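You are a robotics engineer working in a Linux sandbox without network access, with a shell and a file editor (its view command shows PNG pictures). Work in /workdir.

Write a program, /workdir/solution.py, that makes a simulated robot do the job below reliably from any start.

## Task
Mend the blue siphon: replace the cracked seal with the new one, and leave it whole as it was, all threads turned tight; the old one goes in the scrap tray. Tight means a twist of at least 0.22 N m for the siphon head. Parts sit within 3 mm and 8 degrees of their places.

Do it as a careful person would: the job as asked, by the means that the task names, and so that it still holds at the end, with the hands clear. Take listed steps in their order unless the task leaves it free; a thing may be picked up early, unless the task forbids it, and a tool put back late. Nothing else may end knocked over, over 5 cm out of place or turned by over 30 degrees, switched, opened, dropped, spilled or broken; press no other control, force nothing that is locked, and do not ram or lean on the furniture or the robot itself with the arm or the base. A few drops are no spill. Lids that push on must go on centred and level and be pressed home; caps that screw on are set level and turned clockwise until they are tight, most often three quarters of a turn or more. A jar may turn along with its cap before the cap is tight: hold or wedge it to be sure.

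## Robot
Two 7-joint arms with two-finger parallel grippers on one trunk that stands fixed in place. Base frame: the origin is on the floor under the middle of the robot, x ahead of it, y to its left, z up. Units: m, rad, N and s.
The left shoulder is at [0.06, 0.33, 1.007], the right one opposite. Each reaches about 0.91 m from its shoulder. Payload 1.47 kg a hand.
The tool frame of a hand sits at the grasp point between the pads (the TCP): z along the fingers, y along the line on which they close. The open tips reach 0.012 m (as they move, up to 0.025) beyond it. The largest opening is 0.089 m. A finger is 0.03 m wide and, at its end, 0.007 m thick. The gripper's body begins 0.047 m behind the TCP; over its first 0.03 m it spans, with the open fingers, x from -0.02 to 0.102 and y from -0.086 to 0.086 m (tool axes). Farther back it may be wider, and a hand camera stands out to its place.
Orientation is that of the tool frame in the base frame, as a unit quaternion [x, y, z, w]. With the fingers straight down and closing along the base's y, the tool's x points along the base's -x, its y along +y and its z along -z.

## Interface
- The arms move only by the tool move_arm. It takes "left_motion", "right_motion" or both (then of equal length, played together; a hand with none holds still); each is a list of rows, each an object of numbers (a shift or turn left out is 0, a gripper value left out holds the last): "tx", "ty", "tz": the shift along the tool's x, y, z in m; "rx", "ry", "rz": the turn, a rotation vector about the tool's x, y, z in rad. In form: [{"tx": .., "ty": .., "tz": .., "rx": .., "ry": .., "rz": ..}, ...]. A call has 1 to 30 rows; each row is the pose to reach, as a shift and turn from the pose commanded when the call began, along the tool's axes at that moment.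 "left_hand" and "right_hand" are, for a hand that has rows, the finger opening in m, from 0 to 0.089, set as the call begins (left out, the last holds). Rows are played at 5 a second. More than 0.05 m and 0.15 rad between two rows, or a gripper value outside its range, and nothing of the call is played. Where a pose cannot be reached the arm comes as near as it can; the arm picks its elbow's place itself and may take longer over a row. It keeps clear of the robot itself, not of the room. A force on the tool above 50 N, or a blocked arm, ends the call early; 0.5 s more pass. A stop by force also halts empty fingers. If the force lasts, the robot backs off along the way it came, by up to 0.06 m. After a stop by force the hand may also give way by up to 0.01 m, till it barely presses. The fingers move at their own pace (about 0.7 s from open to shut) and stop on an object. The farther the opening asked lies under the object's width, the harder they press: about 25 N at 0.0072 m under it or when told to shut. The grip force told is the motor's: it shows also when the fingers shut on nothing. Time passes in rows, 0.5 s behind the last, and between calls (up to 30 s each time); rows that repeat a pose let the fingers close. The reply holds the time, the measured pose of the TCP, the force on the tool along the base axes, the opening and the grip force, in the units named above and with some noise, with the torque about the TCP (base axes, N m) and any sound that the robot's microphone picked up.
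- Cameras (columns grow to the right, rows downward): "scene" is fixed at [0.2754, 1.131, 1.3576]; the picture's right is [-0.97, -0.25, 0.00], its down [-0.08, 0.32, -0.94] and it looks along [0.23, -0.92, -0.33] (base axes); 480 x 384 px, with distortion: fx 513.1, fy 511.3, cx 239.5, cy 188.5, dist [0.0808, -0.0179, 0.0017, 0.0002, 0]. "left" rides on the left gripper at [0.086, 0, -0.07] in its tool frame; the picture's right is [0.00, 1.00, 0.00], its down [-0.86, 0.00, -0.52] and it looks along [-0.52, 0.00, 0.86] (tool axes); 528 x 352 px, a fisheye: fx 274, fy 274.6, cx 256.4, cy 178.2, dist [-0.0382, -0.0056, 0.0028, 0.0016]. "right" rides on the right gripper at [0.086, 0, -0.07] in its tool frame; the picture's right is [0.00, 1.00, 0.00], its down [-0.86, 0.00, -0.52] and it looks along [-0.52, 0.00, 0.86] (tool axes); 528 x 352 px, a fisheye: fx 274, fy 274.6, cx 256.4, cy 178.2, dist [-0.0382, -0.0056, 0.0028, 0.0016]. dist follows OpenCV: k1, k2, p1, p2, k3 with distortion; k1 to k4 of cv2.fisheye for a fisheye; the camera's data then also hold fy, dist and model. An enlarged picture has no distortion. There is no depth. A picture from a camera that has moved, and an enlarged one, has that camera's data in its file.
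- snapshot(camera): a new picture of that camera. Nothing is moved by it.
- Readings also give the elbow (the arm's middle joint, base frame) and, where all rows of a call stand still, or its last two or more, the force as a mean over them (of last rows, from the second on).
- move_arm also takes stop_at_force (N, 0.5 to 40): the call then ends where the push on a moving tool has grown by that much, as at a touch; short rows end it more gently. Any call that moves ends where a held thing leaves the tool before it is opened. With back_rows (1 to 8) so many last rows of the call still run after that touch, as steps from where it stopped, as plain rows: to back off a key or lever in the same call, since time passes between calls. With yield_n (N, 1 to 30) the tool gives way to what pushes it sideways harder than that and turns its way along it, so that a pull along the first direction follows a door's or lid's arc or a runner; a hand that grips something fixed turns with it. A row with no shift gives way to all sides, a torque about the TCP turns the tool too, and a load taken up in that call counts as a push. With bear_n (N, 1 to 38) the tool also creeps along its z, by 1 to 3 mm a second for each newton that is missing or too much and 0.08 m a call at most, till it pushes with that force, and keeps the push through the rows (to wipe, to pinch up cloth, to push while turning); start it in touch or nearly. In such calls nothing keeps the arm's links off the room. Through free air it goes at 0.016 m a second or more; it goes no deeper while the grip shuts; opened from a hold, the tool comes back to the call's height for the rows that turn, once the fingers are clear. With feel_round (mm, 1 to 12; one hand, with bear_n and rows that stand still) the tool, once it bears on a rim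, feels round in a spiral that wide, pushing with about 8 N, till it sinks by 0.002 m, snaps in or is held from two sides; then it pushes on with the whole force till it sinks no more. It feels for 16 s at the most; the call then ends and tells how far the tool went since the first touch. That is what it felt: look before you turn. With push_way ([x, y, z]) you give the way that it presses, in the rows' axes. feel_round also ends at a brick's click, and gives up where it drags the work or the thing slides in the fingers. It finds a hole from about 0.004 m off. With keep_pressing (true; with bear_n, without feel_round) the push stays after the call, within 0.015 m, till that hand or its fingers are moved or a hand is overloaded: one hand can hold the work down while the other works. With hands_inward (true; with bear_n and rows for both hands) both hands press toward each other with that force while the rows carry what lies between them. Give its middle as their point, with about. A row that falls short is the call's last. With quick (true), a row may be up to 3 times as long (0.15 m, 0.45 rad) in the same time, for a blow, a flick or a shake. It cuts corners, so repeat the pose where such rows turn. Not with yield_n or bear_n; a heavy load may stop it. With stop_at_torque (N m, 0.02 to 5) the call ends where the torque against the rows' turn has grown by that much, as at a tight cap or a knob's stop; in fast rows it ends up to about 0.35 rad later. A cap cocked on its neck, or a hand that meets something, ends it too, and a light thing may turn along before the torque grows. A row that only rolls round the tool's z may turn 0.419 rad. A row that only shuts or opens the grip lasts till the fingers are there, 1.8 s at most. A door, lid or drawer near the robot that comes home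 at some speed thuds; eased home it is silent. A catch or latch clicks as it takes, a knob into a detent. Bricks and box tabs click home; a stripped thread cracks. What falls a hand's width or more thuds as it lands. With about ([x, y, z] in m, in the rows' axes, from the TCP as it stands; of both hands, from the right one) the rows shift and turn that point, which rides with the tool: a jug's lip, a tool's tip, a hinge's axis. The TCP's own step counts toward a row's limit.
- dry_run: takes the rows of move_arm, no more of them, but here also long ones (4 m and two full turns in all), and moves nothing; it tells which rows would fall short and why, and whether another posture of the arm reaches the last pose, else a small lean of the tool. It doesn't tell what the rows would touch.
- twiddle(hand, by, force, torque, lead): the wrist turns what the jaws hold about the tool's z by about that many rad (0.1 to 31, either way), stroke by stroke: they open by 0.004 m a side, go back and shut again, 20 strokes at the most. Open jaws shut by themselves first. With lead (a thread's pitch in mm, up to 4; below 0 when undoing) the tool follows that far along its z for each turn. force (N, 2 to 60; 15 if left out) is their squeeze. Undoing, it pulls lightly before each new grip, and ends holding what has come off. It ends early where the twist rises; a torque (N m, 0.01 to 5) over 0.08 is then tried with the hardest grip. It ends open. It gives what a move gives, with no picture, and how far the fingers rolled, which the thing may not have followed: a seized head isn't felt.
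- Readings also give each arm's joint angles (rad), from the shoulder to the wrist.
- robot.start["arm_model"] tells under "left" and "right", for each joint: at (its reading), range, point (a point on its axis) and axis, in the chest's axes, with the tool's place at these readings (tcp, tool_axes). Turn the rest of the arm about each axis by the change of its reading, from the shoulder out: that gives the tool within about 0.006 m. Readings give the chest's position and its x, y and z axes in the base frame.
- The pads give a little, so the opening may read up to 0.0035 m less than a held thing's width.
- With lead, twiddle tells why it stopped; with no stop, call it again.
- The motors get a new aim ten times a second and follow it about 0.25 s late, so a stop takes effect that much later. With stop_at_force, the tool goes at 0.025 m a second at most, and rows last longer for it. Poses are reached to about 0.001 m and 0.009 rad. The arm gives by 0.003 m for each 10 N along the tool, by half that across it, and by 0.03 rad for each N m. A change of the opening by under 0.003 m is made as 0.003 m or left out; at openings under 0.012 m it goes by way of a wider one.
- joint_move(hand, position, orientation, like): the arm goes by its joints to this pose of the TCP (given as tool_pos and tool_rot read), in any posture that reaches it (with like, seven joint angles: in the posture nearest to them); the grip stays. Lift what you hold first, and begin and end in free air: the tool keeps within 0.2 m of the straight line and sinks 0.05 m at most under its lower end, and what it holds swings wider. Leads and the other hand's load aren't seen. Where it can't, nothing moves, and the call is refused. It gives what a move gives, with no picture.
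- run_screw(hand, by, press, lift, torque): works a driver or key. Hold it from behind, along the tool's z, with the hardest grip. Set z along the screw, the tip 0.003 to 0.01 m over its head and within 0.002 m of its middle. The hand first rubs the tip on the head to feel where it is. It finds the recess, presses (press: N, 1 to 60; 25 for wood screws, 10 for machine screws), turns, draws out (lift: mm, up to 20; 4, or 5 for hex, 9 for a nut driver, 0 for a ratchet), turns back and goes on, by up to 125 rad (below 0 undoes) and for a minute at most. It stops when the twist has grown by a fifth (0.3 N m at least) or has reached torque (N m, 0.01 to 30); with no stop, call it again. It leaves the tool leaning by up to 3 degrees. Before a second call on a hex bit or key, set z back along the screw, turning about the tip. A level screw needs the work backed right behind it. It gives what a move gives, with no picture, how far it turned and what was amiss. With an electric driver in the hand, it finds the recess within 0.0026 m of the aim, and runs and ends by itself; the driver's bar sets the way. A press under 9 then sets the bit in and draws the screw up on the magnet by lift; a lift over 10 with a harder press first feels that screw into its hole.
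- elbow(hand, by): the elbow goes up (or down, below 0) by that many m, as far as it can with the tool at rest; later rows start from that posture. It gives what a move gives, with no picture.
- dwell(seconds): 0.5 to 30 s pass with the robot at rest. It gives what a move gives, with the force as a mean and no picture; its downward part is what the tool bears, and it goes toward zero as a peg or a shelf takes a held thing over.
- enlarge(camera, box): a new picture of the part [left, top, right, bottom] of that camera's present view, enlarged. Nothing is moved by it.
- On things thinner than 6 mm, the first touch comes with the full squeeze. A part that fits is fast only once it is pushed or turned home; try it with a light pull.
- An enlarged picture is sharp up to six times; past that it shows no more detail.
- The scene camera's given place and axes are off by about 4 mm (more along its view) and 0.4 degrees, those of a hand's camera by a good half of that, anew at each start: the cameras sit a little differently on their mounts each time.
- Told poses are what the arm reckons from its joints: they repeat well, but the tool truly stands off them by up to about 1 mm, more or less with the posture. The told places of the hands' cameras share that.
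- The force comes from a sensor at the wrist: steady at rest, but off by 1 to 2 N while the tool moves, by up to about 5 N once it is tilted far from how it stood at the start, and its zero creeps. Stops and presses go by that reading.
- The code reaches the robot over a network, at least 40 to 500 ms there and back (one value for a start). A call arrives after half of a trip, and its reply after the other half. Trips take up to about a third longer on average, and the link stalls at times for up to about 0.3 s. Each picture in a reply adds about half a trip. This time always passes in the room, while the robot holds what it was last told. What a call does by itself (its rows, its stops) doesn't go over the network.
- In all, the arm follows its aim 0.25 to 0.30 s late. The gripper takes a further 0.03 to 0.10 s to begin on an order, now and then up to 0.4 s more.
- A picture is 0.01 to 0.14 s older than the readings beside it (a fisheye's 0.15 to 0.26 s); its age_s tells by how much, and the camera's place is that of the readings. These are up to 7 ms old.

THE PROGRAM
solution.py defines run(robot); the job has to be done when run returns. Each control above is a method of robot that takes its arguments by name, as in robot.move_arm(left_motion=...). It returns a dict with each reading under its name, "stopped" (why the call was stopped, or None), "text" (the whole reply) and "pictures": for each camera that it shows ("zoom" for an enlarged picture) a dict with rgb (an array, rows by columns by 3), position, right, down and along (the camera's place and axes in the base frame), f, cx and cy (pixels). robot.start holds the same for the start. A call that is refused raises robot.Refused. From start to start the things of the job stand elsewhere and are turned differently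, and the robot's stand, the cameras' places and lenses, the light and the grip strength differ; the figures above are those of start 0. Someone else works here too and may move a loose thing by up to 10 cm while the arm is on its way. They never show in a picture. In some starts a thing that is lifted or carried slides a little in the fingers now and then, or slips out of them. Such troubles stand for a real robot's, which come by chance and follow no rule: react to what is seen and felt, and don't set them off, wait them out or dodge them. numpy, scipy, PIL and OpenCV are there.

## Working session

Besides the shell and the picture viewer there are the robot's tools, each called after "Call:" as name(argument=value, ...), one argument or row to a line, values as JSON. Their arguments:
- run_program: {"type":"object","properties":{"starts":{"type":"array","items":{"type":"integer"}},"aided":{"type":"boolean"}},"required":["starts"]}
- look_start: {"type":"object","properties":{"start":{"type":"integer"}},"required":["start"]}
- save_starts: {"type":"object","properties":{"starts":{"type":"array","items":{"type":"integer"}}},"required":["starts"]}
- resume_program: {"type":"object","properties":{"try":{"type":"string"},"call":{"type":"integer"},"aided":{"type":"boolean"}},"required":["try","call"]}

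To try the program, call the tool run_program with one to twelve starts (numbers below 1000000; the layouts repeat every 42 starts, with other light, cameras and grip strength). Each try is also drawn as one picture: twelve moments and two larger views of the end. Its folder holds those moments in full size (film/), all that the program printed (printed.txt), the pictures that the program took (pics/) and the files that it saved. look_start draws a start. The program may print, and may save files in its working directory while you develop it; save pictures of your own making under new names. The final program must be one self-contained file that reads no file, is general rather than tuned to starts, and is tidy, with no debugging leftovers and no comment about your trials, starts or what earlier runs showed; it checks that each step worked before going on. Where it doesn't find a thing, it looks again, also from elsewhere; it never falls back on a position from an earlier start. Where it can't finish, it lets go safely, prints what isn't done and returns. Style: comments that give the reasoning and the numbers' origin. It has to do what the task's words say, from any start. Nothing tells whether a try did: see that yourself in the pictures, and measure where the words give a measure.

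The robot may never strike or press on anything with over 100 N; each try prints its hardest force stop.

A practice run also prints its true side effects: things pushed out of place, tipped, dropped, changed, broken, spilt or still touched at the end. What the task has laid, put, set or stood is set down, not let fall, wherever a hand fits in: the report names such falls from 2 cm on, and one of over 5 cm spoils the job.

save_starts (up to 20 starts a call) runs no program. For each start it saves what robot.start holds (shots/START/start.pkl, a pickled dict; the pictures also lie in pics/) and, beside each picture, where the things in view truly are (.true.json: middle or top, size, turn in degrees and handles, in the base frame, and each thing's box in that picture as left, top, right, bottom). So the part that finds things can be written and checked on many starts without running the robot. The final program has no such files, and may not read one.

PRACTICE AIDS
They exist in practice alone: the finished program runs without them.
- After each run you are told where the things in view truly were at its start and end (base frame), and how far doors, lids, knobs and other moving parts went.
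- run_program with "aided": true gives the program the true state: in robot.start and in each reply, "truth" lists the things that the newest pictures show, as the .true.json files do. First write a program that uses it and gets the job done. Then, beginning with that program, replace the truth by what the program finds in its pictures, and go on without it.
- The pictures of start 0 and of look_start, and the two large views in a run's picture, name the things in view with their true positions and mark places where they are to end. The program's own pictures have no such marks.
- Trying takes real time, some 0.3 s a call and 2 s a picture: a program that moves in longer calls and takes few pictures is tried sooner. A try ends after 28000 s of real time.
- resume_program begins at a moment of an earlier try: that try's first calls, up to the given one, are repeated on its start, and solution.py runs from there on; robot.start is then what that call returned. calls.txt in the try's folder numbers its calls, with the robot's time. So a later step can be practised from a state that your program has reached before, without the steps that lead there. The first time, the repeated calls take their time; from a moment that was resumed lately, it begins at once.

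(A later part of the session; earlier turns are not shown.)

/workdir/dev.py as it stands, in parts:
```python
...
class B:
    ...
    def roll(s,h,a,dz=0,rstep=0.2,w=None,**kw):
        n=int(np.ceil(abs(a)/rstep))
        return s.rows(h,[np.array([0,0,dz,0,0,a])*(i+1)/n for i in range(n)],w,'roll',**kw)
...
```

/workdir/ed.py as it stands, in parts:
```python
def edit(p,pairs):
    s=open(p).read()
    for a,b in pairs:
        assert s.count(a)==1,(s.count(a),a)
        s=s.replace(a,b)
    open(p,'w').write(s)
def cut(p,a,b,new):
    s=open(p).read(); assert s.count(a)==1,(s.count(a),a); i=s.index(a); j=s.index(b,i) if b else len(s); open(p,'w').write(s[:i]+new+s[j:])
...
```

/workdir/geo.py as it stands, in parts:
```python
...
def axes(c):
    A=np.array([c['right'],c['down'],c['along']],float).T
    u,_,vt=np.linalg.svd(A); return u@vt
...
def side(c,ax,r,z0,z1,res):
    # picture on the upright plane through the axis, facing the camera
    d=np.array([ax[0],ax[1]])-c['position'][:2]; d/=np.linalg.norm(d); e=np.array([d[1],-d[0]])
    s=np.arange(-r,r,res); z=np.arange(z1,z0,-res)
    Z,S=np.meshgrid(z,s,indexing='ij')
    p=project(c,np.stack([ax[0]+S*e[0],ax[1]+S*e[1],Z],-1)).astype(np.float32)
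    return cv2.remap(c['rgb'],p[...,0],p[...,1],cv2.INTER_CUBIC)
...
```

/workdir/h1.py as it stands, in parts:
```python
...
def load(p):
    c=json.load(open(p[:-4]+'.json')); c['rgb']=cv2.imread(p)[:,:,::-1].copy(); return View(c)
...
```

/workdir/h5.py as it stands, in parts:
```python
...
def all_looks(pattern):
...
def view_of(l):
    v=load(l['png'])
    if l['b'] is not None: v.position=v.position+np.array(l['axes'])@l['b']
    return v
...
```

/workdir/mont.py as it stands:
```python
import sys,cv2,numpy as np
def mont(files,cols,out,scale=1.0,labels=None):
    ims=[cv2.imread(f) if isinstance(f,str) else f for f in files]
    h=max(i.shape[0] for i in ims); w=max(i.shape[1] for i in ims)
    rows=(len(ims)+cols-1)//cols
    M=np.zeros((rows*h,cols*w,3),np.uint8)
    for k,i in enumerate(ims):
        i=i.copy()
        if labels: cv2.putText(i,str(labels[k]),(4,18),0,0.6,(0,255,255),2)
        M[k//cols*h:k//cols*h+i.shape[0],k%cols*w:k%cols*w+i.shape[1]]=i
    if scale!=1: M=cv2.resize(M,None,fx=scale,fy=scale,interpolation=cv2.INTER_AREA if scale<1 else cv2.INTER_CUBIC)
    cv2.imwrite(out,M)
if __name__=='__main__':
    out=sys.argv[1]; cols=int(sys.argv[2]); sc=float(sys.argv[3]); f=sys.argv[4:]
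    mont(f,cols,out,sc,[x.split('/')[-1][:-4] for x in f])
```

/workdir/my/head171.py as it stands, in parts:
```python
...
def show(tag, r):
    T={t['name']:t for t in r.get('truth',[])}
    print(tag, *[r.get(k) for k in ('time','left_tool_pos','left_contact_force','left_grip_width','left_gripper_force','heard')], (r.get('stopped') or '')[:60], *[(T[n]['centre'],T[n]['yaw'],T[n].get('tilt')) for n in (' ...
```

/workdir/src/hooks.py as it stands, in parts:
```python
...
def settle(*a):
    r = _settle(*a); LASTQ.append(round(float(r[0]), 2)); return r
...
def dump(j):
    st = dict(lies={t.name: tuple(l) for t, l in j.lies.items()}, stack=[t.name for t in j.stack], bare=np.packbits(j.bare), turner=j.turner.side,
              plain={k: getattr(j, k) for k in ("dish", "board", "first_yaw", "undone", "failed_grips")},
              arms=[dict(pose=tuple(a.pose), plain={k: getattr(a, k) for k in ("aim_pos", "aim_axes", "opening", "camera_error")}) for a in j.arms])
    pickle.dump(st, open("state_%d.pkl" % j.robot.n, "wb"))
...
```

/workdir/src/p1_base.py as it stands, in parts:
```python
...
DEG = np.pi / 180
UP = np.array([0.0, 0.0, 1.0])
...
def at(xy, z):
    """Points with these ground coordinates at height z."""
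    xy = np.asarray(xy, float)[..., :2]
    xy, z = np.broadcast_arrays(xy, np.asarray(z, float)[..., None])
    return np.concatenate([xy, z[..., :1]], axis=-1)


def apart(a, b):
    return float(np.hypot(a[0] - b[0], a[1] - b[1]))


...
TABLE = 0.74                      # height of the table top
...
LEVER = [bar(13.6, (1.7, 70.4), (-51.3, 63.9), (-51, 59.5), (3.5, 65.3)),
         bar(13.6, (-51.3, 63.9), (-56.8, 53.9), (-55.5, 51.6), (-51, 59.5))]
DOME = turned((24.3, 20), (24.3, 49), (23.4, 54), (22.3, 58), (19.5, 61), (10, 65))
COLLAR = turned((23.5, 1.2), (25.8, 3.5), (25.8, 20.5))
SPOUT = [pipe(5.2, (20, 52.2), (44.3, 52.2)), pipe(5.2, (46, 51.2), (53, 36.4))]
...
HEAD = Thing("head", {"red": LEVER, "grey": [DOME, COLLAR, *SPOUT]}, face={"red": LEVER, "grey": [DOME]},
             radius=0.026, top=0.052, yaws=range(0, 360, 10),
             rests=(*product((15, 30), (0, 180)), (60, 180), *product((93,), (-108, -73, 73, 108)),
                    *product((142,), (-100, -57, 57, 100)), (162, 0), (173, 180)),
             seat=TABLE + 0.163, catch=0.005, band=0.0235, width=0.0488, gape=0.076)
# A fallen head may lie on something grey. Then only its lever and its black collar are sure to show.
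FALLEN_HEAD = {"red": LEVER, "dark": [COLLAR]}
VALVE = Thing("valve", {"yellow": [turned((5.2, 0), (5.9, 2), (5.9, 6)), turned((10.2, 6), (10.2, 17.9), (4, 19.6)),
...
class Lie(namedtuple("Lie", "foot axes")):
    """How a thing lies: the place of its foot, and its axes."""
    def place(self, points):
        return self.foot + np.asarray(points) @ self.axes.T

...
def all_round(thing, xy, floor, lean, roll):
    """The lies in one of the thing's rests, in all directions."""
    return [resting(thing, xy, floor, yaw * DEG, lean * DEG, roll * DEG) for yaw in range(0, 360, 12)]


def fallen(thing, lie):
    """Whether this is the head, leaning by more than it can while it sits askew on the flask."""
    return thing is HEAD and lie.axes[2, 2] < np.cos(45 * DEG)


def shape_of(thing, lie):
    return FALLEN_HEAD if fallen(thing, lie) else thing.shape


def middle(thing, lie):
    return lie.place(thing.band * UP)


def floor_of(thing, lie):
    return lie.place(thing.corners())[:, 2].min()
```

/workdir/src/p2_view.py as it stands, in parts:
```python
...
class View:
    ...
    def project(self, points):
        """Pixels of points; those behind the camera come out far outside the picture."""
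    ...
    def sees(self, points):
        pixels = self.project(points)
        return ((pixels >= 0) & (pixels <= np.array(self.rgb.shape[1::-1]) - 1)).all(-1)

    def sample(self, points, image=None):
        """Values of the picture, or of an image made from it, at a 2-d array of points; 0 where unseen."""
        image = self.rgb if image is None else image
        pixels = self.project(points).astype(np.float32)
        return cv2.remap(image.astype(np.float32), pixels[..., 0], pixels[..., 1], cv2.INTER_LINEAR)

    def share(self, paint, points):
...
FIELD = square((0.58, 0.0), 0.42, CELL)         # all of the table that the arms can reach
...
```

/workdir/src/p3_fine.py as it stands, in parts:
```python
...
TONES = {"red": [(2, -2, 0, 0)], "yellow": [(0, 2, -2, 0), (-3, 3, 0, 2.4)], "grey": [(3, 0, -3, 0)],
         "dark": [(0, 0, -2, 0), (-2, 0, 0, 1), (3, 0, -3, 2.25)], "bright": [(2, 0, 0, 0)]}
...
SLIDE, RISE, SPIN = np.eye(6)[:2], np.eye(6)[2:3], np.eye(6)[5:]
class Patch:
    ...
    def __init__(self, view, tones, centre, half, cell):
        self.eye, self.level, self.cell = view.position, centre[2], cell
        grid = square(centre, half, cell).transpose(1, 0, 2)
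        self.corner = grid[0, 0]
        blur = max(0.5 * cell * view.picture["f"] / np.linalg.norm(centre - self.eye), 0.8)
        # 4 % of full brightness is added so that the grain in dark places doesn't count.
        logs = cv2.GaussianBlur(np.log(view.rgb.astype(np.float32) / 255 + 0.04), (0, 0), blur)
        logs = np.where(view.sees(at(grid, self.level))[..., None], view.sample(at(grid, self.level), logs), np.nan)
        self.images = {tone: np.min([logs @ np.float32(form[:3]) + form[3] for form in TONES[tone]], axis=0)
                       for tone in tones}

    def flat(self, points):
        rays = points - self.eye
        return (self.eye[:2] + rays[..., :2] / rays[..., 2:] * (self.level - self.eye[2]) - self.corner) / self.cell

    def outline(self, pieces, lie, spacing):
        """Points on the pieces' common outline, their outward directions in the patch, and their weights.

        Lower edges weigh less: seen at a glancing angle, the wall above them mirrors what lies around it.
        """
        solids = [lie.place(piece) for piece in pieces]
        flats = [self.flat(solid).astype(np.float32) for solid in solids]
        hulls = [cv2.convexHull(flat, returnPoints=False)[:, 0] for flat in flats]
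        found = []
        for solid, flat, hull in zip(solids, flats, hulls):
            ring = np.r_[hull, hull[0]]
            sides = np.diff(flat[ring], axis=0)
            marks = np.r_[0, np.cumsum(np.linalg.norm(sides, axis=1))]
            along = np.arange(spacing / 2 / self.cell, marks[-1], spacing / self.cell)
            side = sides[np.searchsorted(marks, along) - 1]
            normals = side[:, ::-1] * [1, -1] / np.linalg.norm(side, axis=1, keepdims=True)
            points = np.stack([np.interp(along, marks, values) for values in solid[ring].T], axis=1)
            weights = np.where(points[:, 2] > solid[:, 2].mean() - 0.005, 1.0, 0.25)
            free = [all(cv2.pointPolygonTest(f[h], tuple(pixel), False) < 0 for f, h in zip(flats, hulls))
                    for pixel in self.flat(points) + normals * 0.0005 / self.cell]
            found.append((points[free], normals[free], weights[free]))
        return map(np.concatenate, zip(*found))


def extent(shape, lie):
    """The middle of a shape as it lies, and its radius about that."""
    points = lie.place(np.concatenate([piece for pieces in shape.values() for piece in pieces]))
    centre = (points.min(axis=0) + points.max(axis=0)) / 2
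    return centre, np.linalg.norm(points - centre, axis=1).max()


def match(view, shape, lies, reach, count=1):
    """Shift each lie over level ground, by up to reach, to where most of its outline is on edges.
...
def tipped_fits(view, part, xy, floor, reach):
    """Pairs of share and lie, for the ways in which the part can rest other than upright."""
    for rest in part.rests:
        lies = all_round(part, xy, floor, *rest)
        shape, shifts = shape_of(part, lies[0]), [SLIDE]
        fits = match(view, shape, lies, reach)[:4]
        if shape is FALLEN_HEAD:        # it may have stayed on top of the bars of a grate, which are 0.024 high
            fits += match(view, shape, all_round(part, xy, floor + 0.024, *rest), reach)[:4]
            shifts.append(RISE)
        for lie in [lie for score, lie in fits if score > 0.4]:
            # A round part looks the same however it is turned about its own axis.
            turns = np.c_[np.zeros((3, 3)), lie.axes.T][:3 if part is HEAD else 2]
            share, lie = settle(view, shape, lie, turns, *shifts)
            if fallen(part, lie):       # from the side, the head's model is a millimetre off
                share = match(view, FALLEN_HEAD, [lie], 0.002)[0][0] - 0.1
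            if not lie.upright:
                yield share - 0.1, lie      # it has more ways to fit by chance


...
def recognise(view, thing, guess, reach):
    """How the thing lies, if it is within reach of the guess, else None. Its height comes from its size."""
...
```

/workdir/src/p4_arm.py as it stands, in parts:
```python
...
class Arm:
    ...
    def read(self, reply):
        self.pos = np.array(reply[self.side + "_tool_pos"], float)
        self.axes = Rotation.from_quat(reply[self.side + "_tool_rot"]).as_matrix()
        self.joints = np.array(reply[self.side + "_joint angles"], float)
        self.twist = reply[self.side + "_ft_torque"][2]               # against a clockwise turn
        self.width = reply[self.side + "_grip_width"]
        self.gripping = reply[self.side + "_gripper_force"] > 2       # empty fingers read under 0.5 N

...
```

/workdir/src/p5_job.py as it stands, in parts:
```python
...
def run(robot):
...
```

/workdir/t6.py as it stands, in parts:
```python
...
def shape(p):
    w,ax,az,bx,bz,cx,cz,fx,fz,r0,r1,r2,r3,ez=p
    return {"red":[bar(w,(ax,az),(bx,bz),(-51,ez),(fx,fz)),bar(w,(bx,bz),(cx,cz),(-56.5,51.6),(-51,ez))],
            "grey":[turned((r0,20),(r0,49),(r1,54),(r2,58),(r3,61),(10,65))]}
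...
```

```bash
cd /workdir && cat > g4.py <<'E'
import os; os.environ['OMP_NUM_THREADS']='1'
from h5 import *
import pickle
cv2.setNumThreads(1)
def dataset():
    if os.path.exists('fallen.pkl'): return pickle.load(open('fallen.pkl','rb'))
    L=[l for l in all_looks('runs/0[4-7]*') if l['kind']=='head' and l['truth'] and (l['truth'].get('tilt') or 0)>40 and l['truth']['centre'][2]>.7]
    for l in all_looks('runs/077_start190'):
        if l['kind']!='head': continue
        for a,b,c,t in ((313,624,(.569,-.268,.797),135),(640,665,(.634,-.0587,.771),128),(683,715,(.626,-.037,.771),128),(733,804,(.469,-.1395,.766),92)):
            if a<=l['call']<=b: l['truth']=dict(centre=c,tilt=t,yaw=None); L.append(l)
    L=[l for l in L if apart(middle(HEAD,Lie(np.array(l['guess']),np.array(l['gaxes']))),l['truth']['centre'])<.04]
    S={}
    for l in L: S[(l['png'].split('/pics')[0],*np.round(np.array(l['cam'][:3])/.01))]=l
    L=list(S.values()); pickle.dump(L,open('fallen.pkl','wb')); return L
def judge(v,lie,t):
    if lie is None: return None
    c=lie.place(.035*UP); ray=c-v.position; c2=c+ray*(t['centre'][2]-c[2])/ray[2]
    return round(np.arccos(np.clip(lie.axes[2,2],-1,1))/DEG-t['tilt']), round(apart(c2,t['centre'])*1000), round((c[2]-t['centre'][2])*1000)
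def one(l):
    v=view_of(l); g=Lie(np.array(l['guess']),np.array(l['gaxes'])); t=time.time()
    return l['png'][5:-9],l['call'],l['truth']['tilt'],judge(v,recognise(v,HEAD,g,.035),l['truth']),round(time.time()-t,1)
def good(j): return j is not None and abs(j[0])<=10 and j[1]<=5 and abs(j[2])<=8
if __name__=='__main__':
    L=dataset()
    with Pool() as P: R=P.map(one,L,2)
    for r in R:
        if not good(r[3]): print(r)
    print(len(R),'good',sum(good(r[3]) for r in R),'none',sum(r[3] is None for r in R),'time',np.mean([r[4] for r in R]))
E
time python3 g4.py
```

```text
('065_start1005/pics/347', 301, 123, (-71, 48, 31), 11.1)
('077_start190/pics/387', 337, 135, (-82, 14, -14), 7.7)
('077_start190/pics/472', 416, 135, (-91, 37, 34), 6.5)
('077_start190/pics/476', 419, 135, None, 6.5)
('077_start190/pics/466', 410, 135, (-85, 11, -22), 9.2)
('077_start190/pics/571', 509, 135, None, 6.1)
('077_start190/pics/720', 652, 128, (-68, 16, 11), 7.5)
('077_start190/pics/723', 655, 128, (-32, 1, 9), 7.1)
('077_start190/pics/764', 695, 128, (-41, 1, -2), 7.8)
('077_start190/pics/767', 698, 128, (-11, 1, -1), 7.7)
('077_start190/pics/771', 702, 128, (-30, 4, -7), 7.6)
('077_start190/pics/775', 706, 128, (-40, 1, -5), 7.8)
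('077_start190/pics/785', 715, 128, (-22, 2, -5), 7.7)
('077_start190/pics/782', 712, 128, (-16, 3, -6), 8.0)
71 good 57 none 2 time 8.130985915492957
real	4m51.831s
user	8m58.529s
sys	0m27.837s
```

```bash
cd /workdir && cat > g5.py <<'E'
from g4 import *
from mont import mont
def draw(v,lie,col,im):
    for p in LEVER+[DOME,COLLAR,*SPOUT]:
        cv2.polylines(im,[cv2.convexHull(np.int32(v.project(lie.place(p))))],True,col,1)
def tone(v,name):
    logs=cv2.GaussianBlur(np.log(v.rgb.astype(np.float32)/255+.04),(0,0),1.5)
    return np.min([logs@np.float32(f[:3])+f[3] for f in TONES[name]],axis=0)
def f(l):
    v=view_of(l); g=Lie(np.array(l['guess']),np.array(l['gaxes'])); lie=recognise(v,HEAD,g,.035)
    im=v.rgb[:,:,::-1].copy()
    if lie: draw(v,lie,(0,255,0),im)
    t=[cv2.cvtColor(np.uint8(np.clip((tone(v,n)+1)*60,0,255)),cv2.COLOR_GRAY2BGR) for n in ('dark','grey')]
    return [im]+t
if __name__=='__main__':
    L=[l for l in dataset() if '190' in l['png'] and l['call'] in (337,652,695,702)]
    with Pool() as P: R=P.map(f,L)
    mont([r[k] for k in range(3) for r in R],4,'m1.png',0.6)
E
python3 g5.py
```

```text
(no output)
```

View /workdir/m1.png

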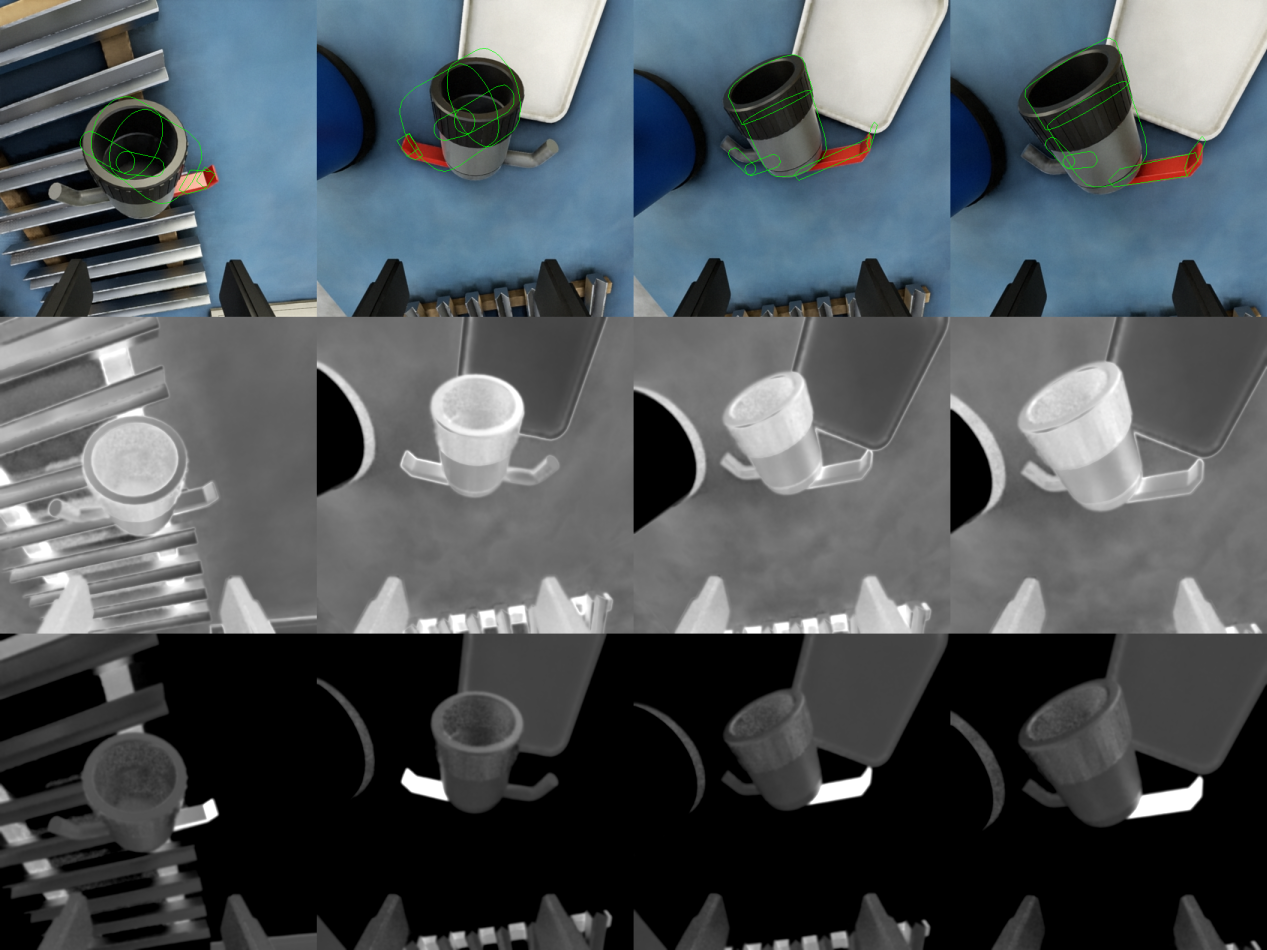

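```bash
cd /workdir && cat > g6.py <<'E'
from g4 import *
from mont import mont
WHOLE={"red": LEVER, "dark": [COLLAR], "grey": [DOME, COLLAR, *SPOUT]}
def cands(l):
    v=view_of(l); g=Lie(np.array(l['guess']),np.array(l['gaxes'])); xy,floor=middle(HEAD,g),floor_of(HEAD,g); out=[]
    for rest in HEAD.rests:
        if rest[0]<45: continue
        for fl in (floor,floor+.024):
            for sc,lie in match(v,WHOLE,all_round(HEAD,xy,fl,*rest),.035)[:2]:
                if sc<.3: continue
                turns=np.c_[np.zeros((3,3)),lie.axes.T]
                sh,lie2=settle(v,WHOLE,lie,turns,SLIDE,RISE)
                out.append((rest,round(fl,3),round(sc,2),round(sh,2),round(match(v,WHOLE,[lie2],.002)[0][0],2),round(match(v,FALLEN_HEAD,[lie2],.002)[0][0],2),judge(v,lie2,l['truth']),lie2))
    return sorted(out,key=lambda o:-o[4])
if __name__=='__main__':
    from g5 import draw
    L=[l for l in dataset() if '190' in l['png'] and l['call'] in (337,410,416,652,655,695,702,712)]
    with Pool() as P: R=P.map(cands,L)
    ims=[]
    for l,r in zip(L,R):
        print(l['call']); [print('  ',o[:-1]) for o in r[:4]]
        v=view_of(l); im=v.rgb[:,:,::-1].copy()
        if r: draw(v,r[0][-1],(0,255,0),im)
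        ims.append(im)
    mont(ims,4,'m1.png',0.6)
E
time python3 g6.py
```

```text
337
   ((142, -100), np.float64(0.764), 0.4, np.float64(0.44), 0.55, 0.52, (1, 1, 1))
   ((142, -100), np.float64(0.764), 0.38, np.float64(0.4), 0.48, 0.51, (4, 1, 0))
   ((60, 180), np.float64(0.764), 0.37, np.float64(0.19), 0.44, 0.45, (-80, 12, 1))
   ((142, -57), np.float64(0.764), 0.42, np.float64(0.23), 0.44, 0.43, (10, 5, -1))
416
   ((142, -100), np.float64(0.76), 0.37, np.float64(0.53), 0.55, 0.57, (-1, 1, 1))
   ((142, -100), np.float64(0.76), 0.37, np.float64(0.36), 0.51, 0.56, (3, 0, 0))
   ((142, 57), np.float64(0.76), 0.37, np.float64(0.47), 0.46, 0.39, (-1, 1, 1))
   ((142, 57), np.float64(0.76), 0.36, np.float64(0.46), 0.45, 0.4, (-1, 1, 1))
410
   ((142, -100), np.float64(0.764), 0.44, np.float64(0.19), 0.43, 0.42, (4, 2, -1))
   ((60, 180), np.float64(0.764), 0.36, np.float64(0.22), 0.41, 0.4, (-74, 14, 7))
   ((142, -57), np.float64(0.74), 0.34, np.float64(0.26), 0.41, 0.52, (7, 14, -26))
   ((162, 0), np.float64(0.74), 0.37, np.float64(0.21), 0.39, 0.48, (28, 21, -20))
652
   ((142, 100), np.float64(0.74), 0.34, np.float64(0.68), 0.76, 0.69, (0, 0, 1))
   ((93, 108), np.float64(0.74), 0.5, np.float64(0.25), 0.61, 0.54, (-23, 5, 1))
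   ((142, -100), np.float64(0.74), 0.36, np.float64(0.48), 0.57, 0.43, (0, 0, 1))
   ((60, 180), np.float64(0.74), 0.42, np.float64(0.42), 0.53, 0.46, (-60, 0, 2))
655
   ((142, 100), np.float64(0.74), 0.37, np.float64(0.52), 0.73, 0.7, (0, 1, 1))
   ((142, 100), np.float64(0.74), 0.35, np.float64(0.58), 0.73, 0.7, (0, 1, 2))
   ((93, 108), np.float64(0.74), 0.46, np.float64(0.42), 0.56, 0.61, (-35, 3, -8))
   ((142, -100), np.float64(0.74), 0.36, np.float64(0.46), 0.55, 0.42, (0, 1, 1))
695
   ((93, -73), np.float64(0.74), 0.53, np.float64(0.3), 0.56, 0.63, (-39, 2, -5))
   ((60, 180), np.float64(0.74), 0.48, np.float64(0.31), 0.54, 0.49, (-71, 3, 5))
   ((60, 180), np.float64(0.74), 0.46, np.float64(0.25), 0.49, 0.45, (-57, 4, 4))
   ((93, -73), np.float64(0.74), 0.34, np.float64(0.29), 0.46, 0.42, (-43, 3, -6))
702
   ((93, -73), np.float64(0.74), 0.46, np.float64(0.27), 0.58, 0.59, (-33, 3, -4))
   ((142, -57), np.float64(0.74), 0.52, np.float64(0.26), 0.52, 0.49, (16, 4, 6))
   ((142, -57), np.float64(0.74), 0.39, np.float64(0.25), 0.51, 0.48, (8, 4, 1))
   ((93, 108), np.float64(0.764), 0.35, np.float64(0.23), 0.47, 0.41, (-40, 6, 12))
712
   ((93, -73), np.float64(0.746), 0.43, np.float64(0.6), 0.76, 0.74, (-13, 2, -1))
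   ((93, -73), np.float64(0.746), 0.37, np.float64(0.26), 0.58, 0.57, (-31, 3, -6))
   ((142, -57), np.float64(0.746), 0.33, np.float64(0.25), 0.57, 0.57, (-3, 3, 4))
   ((142, -57), np.float64(0.746), 0.45, np.float64(0.17), 0.52, 0.55, (6, 6, 3))
real	1m6.209s
user	2m3.107s
sys	0m5.038s
```

View /workdir/m1.png

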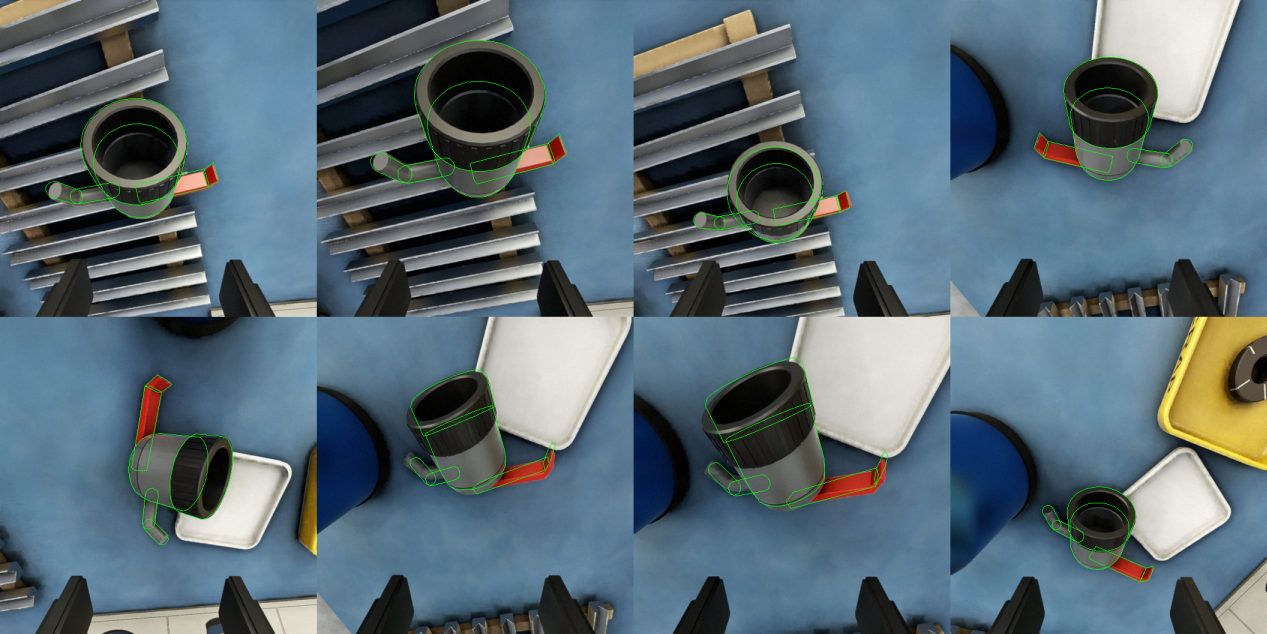

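```bash
cd /workdir && cp -r src old/src_v5f && cat ed.py && python3 - <<'E'
from ed import *
edit(B,[('''             rests=(*product((15, 30), (0, 180)), (60, 180), *product((93,), (-108, -73, 73, 108)),
                    *product((142,), (-100, -57, 57, 100)), (162, 0), (173, 180)),''',
'''             rests=(*product((15, 30), (0, 180)), (60, 180), *product((93, 118, 142), (-105, -65, 65, 105)),
                    (162, 0), (173, 180)),'''),
('''# A fallen head may lie on something grey. Then only its lever and its black collar are sure to show.
FALLEN_HEAD = {"red": LEVER, "dark": [COLLAR]}''',
'''# A fallen head may lie on something grey, where its body hardly shows. But its black collar does, from the side.
FALLEN_HEAD = {**HEAD.shape, "dark": [COLLAR]}''')])
edit(F,[('''        shape, shifts = shape_of(part, lies[0]), [SLIDE]
        fits = match(view, shape, lies, reach)[:4]
        if shape is FALLEN_HEAD:        # it may have stayed on top of the bars of a grate, which are 0.024 high
            fits += match(view, shape, all_round(part, xy, floor + 0.024, *rest), reach)[:4]
            shifts.append(RISE)
        for lie in [lie for score, lie in fits if score > 0.4]:
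''','''        shape, shifts, least = shape_of(part, lies[0]), [SLIDE], 0.4
        fits = match(view, shape, lies, reach)[:4]
        if shape is FALLEN_HEAD:        # it may have stayed on top of the bars of a grate, which are 0.024 high
            fits = fits[:2] + match(view, shape, all_round(part, xy, floor + 0.024, *rest), reach)[:2]
            shifts, least = [SLIDE, RISE], 0.3
        for lie in [lie for score, lie in fits if score > least]:
'''),
('''            if fallen(part, lie):       # from the side, the head's model is a millimetre off
                share = match(view, FALLEN_HEAD, [lie], 0.002)[0][0] - 0.1
''','''            if fallen(part, lie):       # from the side, the head's model is a millimetre off
                lie = settle(view, shape, lie, turns, *shifts)[1]
                share = match(view, FALLEN_HEAD, [lie], 0.002)[0][0] - 0.1
''')])
E
cat > g7.py <<'E'
from g4 import *
import sys
def negatives():
    if os.path.exists('nohead.pkl'): return pickle.load(open('nohead.pkl','rb'))
    N=[l for l in all_looks('runs/077_start190') if l['kind']=='head' and l['call'] in (318,327,361,364,369,374,383,389,398,401,427,439,471,532,537,542,555,578,587,780,786)]
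    N+=[l for l in all_looks('runs/064_start132')+all_looks('runs/065_start1010')+all_looks('runs/065_start1011') if l['kind']=='head' and l['guess'][0]>.78][::4][:10]
    pickle.dump(N,open('nohead.pkl','wb')); return N
def one(l):
    v=view_of(l); g=Lie(np.array(l['guess']),np.array(l['gaxes'])); t=time.time()
    fits=sorted(tipped_fits(v,HEAD,middle(HEAD,g),floor_of(HEAD,g),.035),key=lambda f:-f[0])
    tr=l['truth'] if l['truth'] and l['truth']['centre'][2]>.7 and l.get('pos_') else None
    if not fits: return l['png'][5:-9],l['call'],None,0,None,0
    s,lie=fits[0]
    return l['png'][5:-9],l['call'],tr and tr['tilt'],round(float(s),2),judge(v,lie,tr) if tr else ((middle(HEAD,lie)*1000).round().tolist(),round(np.arccos(lie.axes[2,2])/DEG)),round(time.time()-t,1)
if __name__=='__main__':
    L=dataset()
    for l in L:
        l['pos_']=True
        if '190' in l['png'] and 683<=l['call']<=715: l['truth']=dict(centre=(.626,-.037,.769),tilt=115)
    with Pool() as P:
        R=P.map(one,L,2)
        for r in R:
            if not good(r[4]) or r[3]<.42: print(r)
        print(len(R),'good',sum(good(r[4]) for r in R),'time',np.mean([r[5] for r in R]),'shares',np.percentile([r[3] for r in R if good(r[4])],[0,5,25,50]).round(2).tolist(),flush=True)
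        for r in sorted(P.map(one,negatives(),2),key=lambda r:-r[3])[:14]: print('neg',r)
E
time python3 g7.py
```

```text
def edit(p,pairs):
    s=open(p).read()
    for a,b in pairs:
        assert s.count(a)==1,(s.count(a),a)
        s=s.replace(a,b)
    open(p,'w').write(s)
def cut(p,a,b,new):
    s=open(p).read(); assert s.count(a)==1,(s.count(a),a); i=s.index(a); j=s.index(b,i) if b else len(s); open(p,'w').write(s[:i]+new+s[j:])
J='src/p5_job.py'; F='src/p3_fine.py'; B='src/p1_base.py'; A='src/p4_arm.py'; V='src/p2_view.py'
Still running in the background as job /tmp/bash_jobs.1000/8c0dc97e7dea (pid 13183).
```

```bash
cat /tmp/bash_jobs.1000/8c0dc97e7dea/stdout | tail -30; cat /tmp/bash_jobs.1000/8c0dc97e7dea/stderr; ps aux | grep g7 | head; uptime
```

```text
def edit(p,pairs):
    s=open(p).read()
    for a,b in pairs:
        assert s.count(a)==1,(s.count(a),a)
        s=s.replace(a,b)
    open(p,'w').write(s)
def cut(p,a,b,new):
    s=open(p).read(); assert s.count(a)==1,(s.count(a),a); i=s.index(a); j=s.index(b,i) if b else len(s); open(p,'w').write(s[:i]+new+s[j:])
J='src/p5_job.py'; F='src/p3_fine.py'; B='src/p1_base.py'; A='src/p4_arm.py'; V='src/p2_view.py'
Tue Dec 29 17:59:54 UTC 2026
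agent    13353  0.0  0.0   4320  2644 ?        S    17:59   0:00 grep g7
 17:59:54 up 10:59,  0 users,  load average: 2.08, 2.06, 1.66
```

```bash
cd /workdir; sleep 45; tail -25 /tmp/bash_jobs.1000/8c0dc97e7dea/stdout | grep -v "^ \|^def\|^J="; kill -- -$(cat /tmp/bash_jobs.1000/8c0dc97e7dea/pid); cat > g8.py <<'E'
from g4 import *
import cProfile,pstats
l=[l for l in dataset() if '190' in l['png'] and l['call']==652][0]
v=view_of(l); g=Lie(np.array(l['guess']),np.array(l['gaxes']))
cProfile.run('r=recognise(v,HEAD,g,.035)','prof'); pstats.Stats('prof').sort_stats('tottime').print_stats(12); print(judge(v,r,l['truth']))
E
python3 g8.py | cut -c1-170
```

```text
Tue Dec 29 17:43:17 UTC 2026
('065_start1007/pics/478', 427, 93, 0.4, (-2, 2, 1), 19.8)
('077_start190/pics/387', 337, 135, 0.34, (-1, 1, 1), 28.5)
('077_start190/pics/390', 340, 135, 0.38, (0, 1, 1), 28.5)
('077_start190/pics/472', 416, 135, 0.35, (-1, 1, 1), 28.5)
('077_start190/pics/476', 419, 135, 0.25, (-1, 0, 1), 28.1)
('077_start190/pics/466', 410, 135, 0.26, (-1, 1, 1), 29.6)
('077_start190/pics/469', 413, 135, 0.4, (-1, 0, 2), 27.2)
('077_start190/pics/683', 616, 135, 0.4, (-1, 1, 2), 32.5)
71 good 71 time 30.72112676056339 shares [0.25, 0.36, 0.5, 0.55]
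Tue Dec 29 18:03:50 2026    prof

         8412869 function calls in 32.888 seconds

   Ordered by: internal time
   List reduced from 178 to 12 due to restriction <12>

   ncalls  tottime  percall  cumtime  percall filename:lineno(function)
       76    7.106    0.094   16.421    0.216 <string>:65(match)
      320    5.804    0.018    6.382    0.020 <string>:32(project)
  2957520    5.456    0.000    6.759    0.000 <string>:52(<genexpr>)
     2473    1.999    0.001    2.088    0.001 <string>:47(at)
    42132    1.771    0.000    1.771    0.000 {method 'reduce' of 'numpy.ufunc' objects}
  2088677    1.302    0.000    1.302    0.000 {pointPolygonTest}
     4135    1.302    0.000    9.919    0.002 <string>:34(outline)
     1160    1.222    0.001    1.222    0.001 {remap}
      160    1.056    0.007   13.305    0.083 <string>:19(__init__)
   920142    1.050    0.000    1.050    0.000 <string>:82(<genexpr>)
      160    0.507    0.003    5.305    0.033 <string>:53(sees)


(0, 0, 1)
```

```bash
cd /workdir && python3 - <<'E'
from ed import *
edit(V,[('''    def sample(self, points, image=None):
        """Values of the picture, or of an image made from it, at a 2-d array of points; 0 where unseen."""
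        image = self.rgb if image is None else image
        pixels = self.project(points).astype(np.float32)
        return cv2.remap(image.astype(np.float32), pixels[..., 0], pixels[..., 1], cv2.INTER_LINEAR)
''','''    def sample(self, points, image, unseen=0.0):
        """Values of an image that is made from the picture, at a 2-d array of points."""
        pixels = self.project(points).astype(np.float32)
        return cv2.remap(image.astype(np.float32), pixels[..., 0], pixels[..., 1], cv2.INTER_LINEAR,
                         borderValue=(unseen,) * 3)
''')])
edit(F,[('''        logs = np.where(view.sees(at(grid, self.level))[..., None], view.sample(at(grid, self.level), logs), np.nan)
''','''        logs = view.sample(at(grid, self.level), logs, np.nan)
''')])
cut(F,'''        solids = [lie.place(piece) for piece in pieces]
''','''def extent(''','''        rings = []
        for piece in pieces:
            solid = lie.place(piece)
            hull = cv2.convexHull(self.flat(solid).astype(np.float32), returnPoints=False)[:, 0]
            ring = solid[np.r_[hull, hull[0]]]
            corners = self.flat(ring)
            sides = np.diff(corners, axis=0)
            lengths = np.linalg.norm(sides, axis=1)
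            rings.append((ring, corners[:-1], sides[:, ::-1] * [1, -1] / lengths[:, None], lengths, solid[:, 2].mean()))
        found = []
        for ring, _, outward, lengths, level in rings:
            marks = np.r_[0, np.cumsum(lengths)]
            along = np.arange(spacing / 2 / self.cell, marks[-1], spacing / self.cell)
            points = np.stack([np.interp(along, marks, values) for values in ring.T], axis=1)
            normals = outward[np.searchsorted(marks, along) - 1]
            beyond = self.flat(points) + normals * 0.0005 / self.cell
            # A point is outside a convex piece if it is outside any one of its sides.
            free = np.all([(beyond @ ways.T > (corners * ways).sum(axis=1)).any(axis=1)
                           for _, corners, ways, *_ in rings], axis=0)
            found.append((points[free], normals[free], np.where(points[free, 2] > level - 0.005, 1.0, 0.25)))
        return map(np.concatenate, zip(*found))


''')
E
grep -n "\.sample(" src/p*.py | cut -c1-150; python3 g8.py | cut -c1-170
```

```text
src/p2_view.py:64:        return self.sample(points, paint_mask(self.rgb, paint))
src/p2_view.py:101:        seen = sum(weight * view.sample(at(FIELD + offset * across, TABLE + z), blue)
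src/p3_fine.py:26:        logs = view.sample(at(grid, self.level), logs, np.nan)
src/p3_fine.py:150:    shade = view.sample(stem_on.place(at(radii[:, None, None] * heading(np.arange(0, 360, 5) * DEG).T, 0.0)),
src/p3_fine.py:234:    taken = np.minimum(*(view.sample(at(ground, TABLE + z), covered) for z in (0.008, 0.02))) > 0.5
Tue Dec 29 18:04:32 2026    prof

         2662741 function calls in 18.403 seconds

   Ordered by: internal time
   List reduced from 174 to 12 due to restriction <12>

   ncalls  tottime  percall  cumtime  percall filename:lineno(function)
       76    7.088    0.093   11.360    0.149 <string>:69(match)
      160    3.023    0.019    3.357    0.021 <string>:32(project)
     1160    1.189    0.001    1.189    0.001 {remap}
   920160    1.031    0.000    1.031    0.000 <string>:86(<genexpr>)
     2313    1.003    0.000    1.069    0.000 <string>:47(at)
     4135    0.634    0.000    2.126    0.001 <string>:34(outline)
   100510    0.580    0.000    0.580    0.000 {method 'reduce' of 'numpy.ufunc' objects}
      160    0.431    0.003    6.775    0.042 <string>:19(__init__)
    34340    0.397    0.000    0.397    0.000 <string>:30(flat)
       84    0.289    0.003    6.913    0.082 <string>:99(settle)
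     1257    0.245    0.000    0.245    0.000 {GaussianBlur}


(0, 0, 1)
```

```bash
cd /workdir && python3 - <<'E'
from ed import *
edit(F,[('''            hull = cv2.convexHull(self.flat(solid).astype(np.float32), returnPoints=False)[:, 0]
            ring = solid[np.r_[hull, hull[0]]]
            corners = self.flat(ring)
            sides = np.diff(corners, axis=0)
            lengths = np.linalg.norm(sides, axis=1)
            rings.append((ring, corners[:-1], sides[:, ::-1] * [1, -1] / lengths[:, None], lengths, solid[:, 2].mean()))
''','''            flat = self.flat(solid).astype(np.float32)
            hull = cv2.convexHull(flat, returnPoints=False)[:, 0]
            sides = np.roll(flat[hull], -1, axis=0) - flat[hull]
            lengths = np.linalg.norm(sides, axis=1)
            outward = sides[:, ::-1] * [1, -1] / lengths[:, None]
            rings.append((solid[np.r_[hull, hull[0]]], flat[hull], outward, lengths, solid[:, 2].mean()))
''')])
E
cat > g9.py <<'E'
# regression: the faster outline against the former one
from g4 import *
OLD={}
for f in ('p1_base','p2_view','p3_fine'): exec(open(f'old/src_v5f/{f}.py').read(),OLD)
NAMES={"head":"HEAD","valve":"VALVE","cracked seal":"OLD_SEAL","new seal":"NEW_SEAL","flask":"NECK","scrap tray":"TRAY"}
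def one(l):
    v=view_of(l); g=Lie(np.array(l['guess']),np.array(l['gaxes'])); r=.035 if l['kind']=='head' else .025
    a=recognise(v,globals()[NAMES[l['kind']]],g,r)
    w=OLD['View'](v.picture); w.position=v.position
    b=OLD['recognise'](w,OLD[NAMES[l['kind']]],OLD['Lie'](*g),r)
    return l['kind'],l['png'][5:],(a is None)!=(b is None) and 99 or (0 if a is None else float(np.linalg.norm(a.foot-b.foot))*1000)
if __name__=='__main__':
    L=all_looks('runs/075_start1[78]?')[::5]
    with Pool() as P: R=P.map(one,L,2)
    print(len(R),sorted(R,key=lambda r:-r[2])[:6])
E
time python3 g9.py
cat > g10.py <<'E'
from g7 import *
def two(l):
    v=view_of(l); g=Lie(np.array(l['guess']),np.array(l['gaxes']))
    fits=sorted(tipped_fits(v,HEAD,middle(HEAD,g),floor_of(HEAD,g),.035),key=lambda f:-f[0])
    if not fits: return l['png'][5:-9],l['call'],0.,None
    s,lie=fits[0]
    inside=(lie.place(HEAD.corners())*.8+.2*middle(HEAD,lie))[None]
    lever=lie.place(np.linspace((-.03,0,.0645),(-.054,0,.058),20))[None]
    return l['png'][5:-9],l['call'],round(float(s),2),(middle(HEAD,lie)*1000).round().tolist(),round(np.arccos(lie.axes[2,2])/DEG),'flask %.2f bluish %.2f red %.2f'%(v.share('flask',inside).mean(),v.share('bluish',inside).mean(),v.share('red',lever).mean())
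if __name__=='__main__':
    with Pool() as P:
        for r in sorted(P.map(two,negatives(),1),key=lambda r:-r[2]): print('neg',r,flush=True)
        for r in P.map(two,[l for l in dataset() if (l['png'][5:-9] in ('065_start1007/pics/478','077_start190/pics/387','077_start190/pics/476','077_start190/pics/466','077_start190/pics/683','077_start190/pics/720'))],1): print('pos',r)
E
time python3 g10.py
```

```text
67 [('head', '075_start177/pics/482_zoom.png', 99), ('head', '075_start176/pics/008_zoom.png', 0.0), ('head', '075_start176/pics/036_zoom.png', 0.0), ('cracked seal', '075_start176/pics/183_zoom.png', 0.0), ('flask', '075_start176/pics/228_zoom.png', 0.0), ('head', '075_start176/pics/274_zoom.png', 0.0)]
neg ('077_start190/pics/595', 532, 0.45, [833.0, -160.0, 800.0], 142, 'flask 0.00 bluish 0.07 red 1.00')
neg ('077_start190/pics/601', 537, 0.44, [840.0, -170.0, 784.0], 153, 'flask 0.00 bluish 0.04 red 1.00')
neg ('077_start190/pics/606', 542, 0.44, [834.0, -162.0, 798.0], 147, 'flask 0.00 bluish 0.06 red 1.00')
neg ('077_start190/pics/453', 398, 0.43, [827.0, -161.0, 780.0], 156, 'flask 0.00 bluish 0.09 red 1.00')
neg ('064_start132/pics/441', 390, 0.39, [869.0, -263.0, 789.0], 155, 'flask 0.00 bluish 0.14 red 0.98')
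neg ('077_start190/pics/427', 374, 0.32, [683.0, 116.0, 803.0], 70, 'flask 0.00 bluish 0.00 red 0.00')
neg ('077_start190/pics/484', 427, 0.3, [675.0, 124.0, 803.0], 65, 'flask 0.00 bluish 0.00 red 0.00')
neg ('077_start190/pics/643', 578, 0.3, [827.0, -168.0, 787.0], 164, 'flask 0.00 bluish 0.20 red 1.00')
neg ('077_start190/pics/437', 383, 0.28, [821.0, -172.0, 758.0], 60, 'flask 0.00 bluish 0.18 red 1.00')
neg ('077_start190/pics/497', 439, 0.26, [733.0, -280.0, 758.0], 94, 'flask 0.06 bluish 0.51 red 0.00')
neg ('077_start190/pics/531', 471, 0.25, [727.0, -361.0, 802.0], 76, 'flask 0.02 bluish 0.22 red 0.00')
neg ('077_start190/pics/858', 786, 0.25, [740.0, -303.0, 807.0], 76, 'flask 0.12 bluish 0.46 red 0.00')
neg ('077_start190/pics/456', 401, 0.24, [831.0, -168.0, 767.0], 58, 'flask 0.00 bluish 0.13 red 1.00')
neg ('077_start190/pics/852', 780, 0.24, [826.0, -170.0, 772.0], 160, 'flask 0.00 bluish 0.15 red 0.00')
neg ('064_start132/pics/425', 375, 0.21, [865.0, -261.0, 755.0], 53, 'flask 0.00 bluish 0.15 red 1.00')
neg ('077_start190/pics/619', 555, 0.19, [828.0, -130.0, 760.0], 70, 'flask 0.00 bluish 0.39 red 0.00')
neg ('077_start190/pics/443', 389, 0.18, [828.0, -151.0, 779.0], 176, 'flask 0.00 bluish 0.27 red 1.00')
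neg ('077_start190/pics/376', 327, 0.15, [662.0, -274.0, 771.0], 84, 'flask 0.11 bluish 0.49 red 0.00')
neg ('077_start190/pics/653', 587, 0.08, [829.0, -128.0, 759.0], 49, 'flask 0.00 bluish 0.21 red 0.99')
neg ('077_start190/pics/366', 318, 0.0, None)
neg ('077_start190/pics/416', 364, 0.0, None)
neg ('077_start190/pics/422', 369, 0.0, None)
pos ('065_start1007/pics/478', 427, 0.4, [432.0, 14.0, 767.0], 91, 'flask 0.00 bluish 0.08 red 1.00')
pos ('077_start190/pics/387', 337, 0.34, [562.0, -265.0, 806.0], 134, 'flask 0.01 bluish 0.03 red 0.20')
pos ('077_start190/pics/476', 419, 0.25, [561.0, -265.0, 806.0], 134, 'flask 0.00 bluish 0.07 red 0.15')
pos ('077_start190/pics/466', 410, 0.26, [561.0, -265.0, 806.0], 134, 'flask 0.00 bluish 0.06 red 0.15')
pos ('077_start190/pics/683', 616, 0.4, [561.0, -265.0, 807.0], 134, 'flask 0.03 bluish 0.06 red 0.20')
pos ('077_start190/pics/720', 652, 0.56, [636.0, -50.0, 779.0], 128, 'flask 0.00 bluish 0.20 red 1.00')
real	0m45.549s
user	1m14.616s
sys	0m3.340s

real	3m33.432s
user	6m28.044s
sys	0m18.216s
```

```bash
cd /workdir && cat > g11.py <<'E'
from g4 import *
from mont import mont
import glob
ims=[]
for d,calls in (('runs/077_start190',(398,532)),('runs/064_start132',(390,))):
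    st=pickle.load(open(sorted(glob.glob(d+'/state_*.pkl'))[-1],'rb')); b=st['plain']['board']; print(d,b)
    bare=np.unpackbits(st["bare"])[:FIELD.shape[0]*FIELD.shape[1]].reshape(FIELD.shape[:2])
    im=cv2.cvtColor(bare*255,cv2.COLOR_GRAY2BGR); im[np.argmin(np.abs(FIELD[:,0,0]-b))]=(0,0,255); ims.append(cv2.resize(im[::-1,::-1],(528,528),interpolation=0))
    for l in all_looks(d):
        if l['call'] in calls:
            v=view_of(l); im=v.rgb[:,:,::-1].copy()
            for x,c in ((b,(0,0,255)),(b+.02,(0,255,255))):
                p=v.project(at(np.c_[np.full(60,x),np.linspace(-.4,.2,60)],TABLE)); p=p[p[:,0]>-900]
                cv2.polylines(im,[np.int32(p)],False,c,2)
            ims.append(im)
l=[l for l in all_looks('runs/075_start177') if l['png'].endswith('482_zoom.png')][0]
v=view_of(l); g=Lie(np.array(l['guess']),np.array(l['gaxes'])); im=v.rgb[:,:,::-1].copy()
from g5 import draw
s,lie=max(tipped_fits(v,HEAD,middle(HEAD,g),floor_of(HEAD,g),.035),key=lambda f:f[0]); print(s,l['call'],middle(HEAD,lie),middle(HEAD,g)); draw(v,lie,(0,255,0),im); ims.append(im)
mont(ims,3,'m1.png',0.7)
E
python3 g11.py; grep -n "head" runs/075_start177/log.txt | tail -32 | cut -c1-150
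```

```text
runs/077_start190 0.8200000000000005
runs/064_start132 0.8160000000000005
0.30137533701945574 431 [ 0.3 -0.2  0.8] [ 0.4 -0.2  0.8]
10:61 leave_head -> 597
11:73 leave_head -> 777
12:85 leave_head -> 957
14:111 look l head NONE None
15:114 look l head NONE None
16:117 scan left head    -> [array([ 370.9, -164.6,  744. ]), array([ 394.7, -156.8,  744. ])]
17:120 look l head yaw 285 [ 355.1 -165.3  774.4] y 158.9 lean 104 q [0.27] dguess [-6.5 32.  38.8]
18:123 look l head yaw 195 [ 353.2 -165.4  769.5] y 163.6 lean 103 q [0.29] dguess [-8.5 32.  33.7]
19:126 look l head yaw 275 [ 354.5 -164.9  771.7] y 169.9 lean 103 q [0.29] dguess [2.  0.9 4.1]
111:426 choose_hand head table -> ('left', 74, -25)
112:431 look l head yaw 74 [ 331.9 -185.1  769.6] y -108.0 lean 93 q [0.36] dguess [-25.6 -17.8  -4.2]
113:436 look l head yaw 74 [ 331.3 -184.2  768.2] y -110.0 lean 94 q [0.31] dguess [0.3 0.5 3.7]
114:436 take left head  -> False
115:436 move head table -> None
116:436 set_head_on -> False
117:436 choose_hand head table -> ('left', 79, -25)
118:439 look l head yaw 79 [ 331.6 -184.1  768.6] y -109.0 lean 94 q [0.32] dguess [ 0.3  0.3 -1. ]
119:447 take left head  -> True
121:459 look l head yaw 194 [ 534.6 -181.1  775.2] y 89.5 lean 0 q [0.79] dguess [-5.1 -5.7  0.2]
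122:459 move head table -> None
123:459 set_head_on -> False
124:462 look l head yaw 230 [ 534.2 -181.3  775. ] y 89.5 lean 0 q [0.84] dguess [-0.3 -0.1 -0. ]
125:470 take left head  -> True
133:493 set_head_on -> True
134:497 leave_head -> 981
135:507 leave_head -> 801
136:517 leave_head -> 621
137:527 leave_head -> 441
138:537 leave_head -> 261
139:547 leave_head -> 81
140:558 leave_head -> -2
141:562 screw_head_down -> True
```

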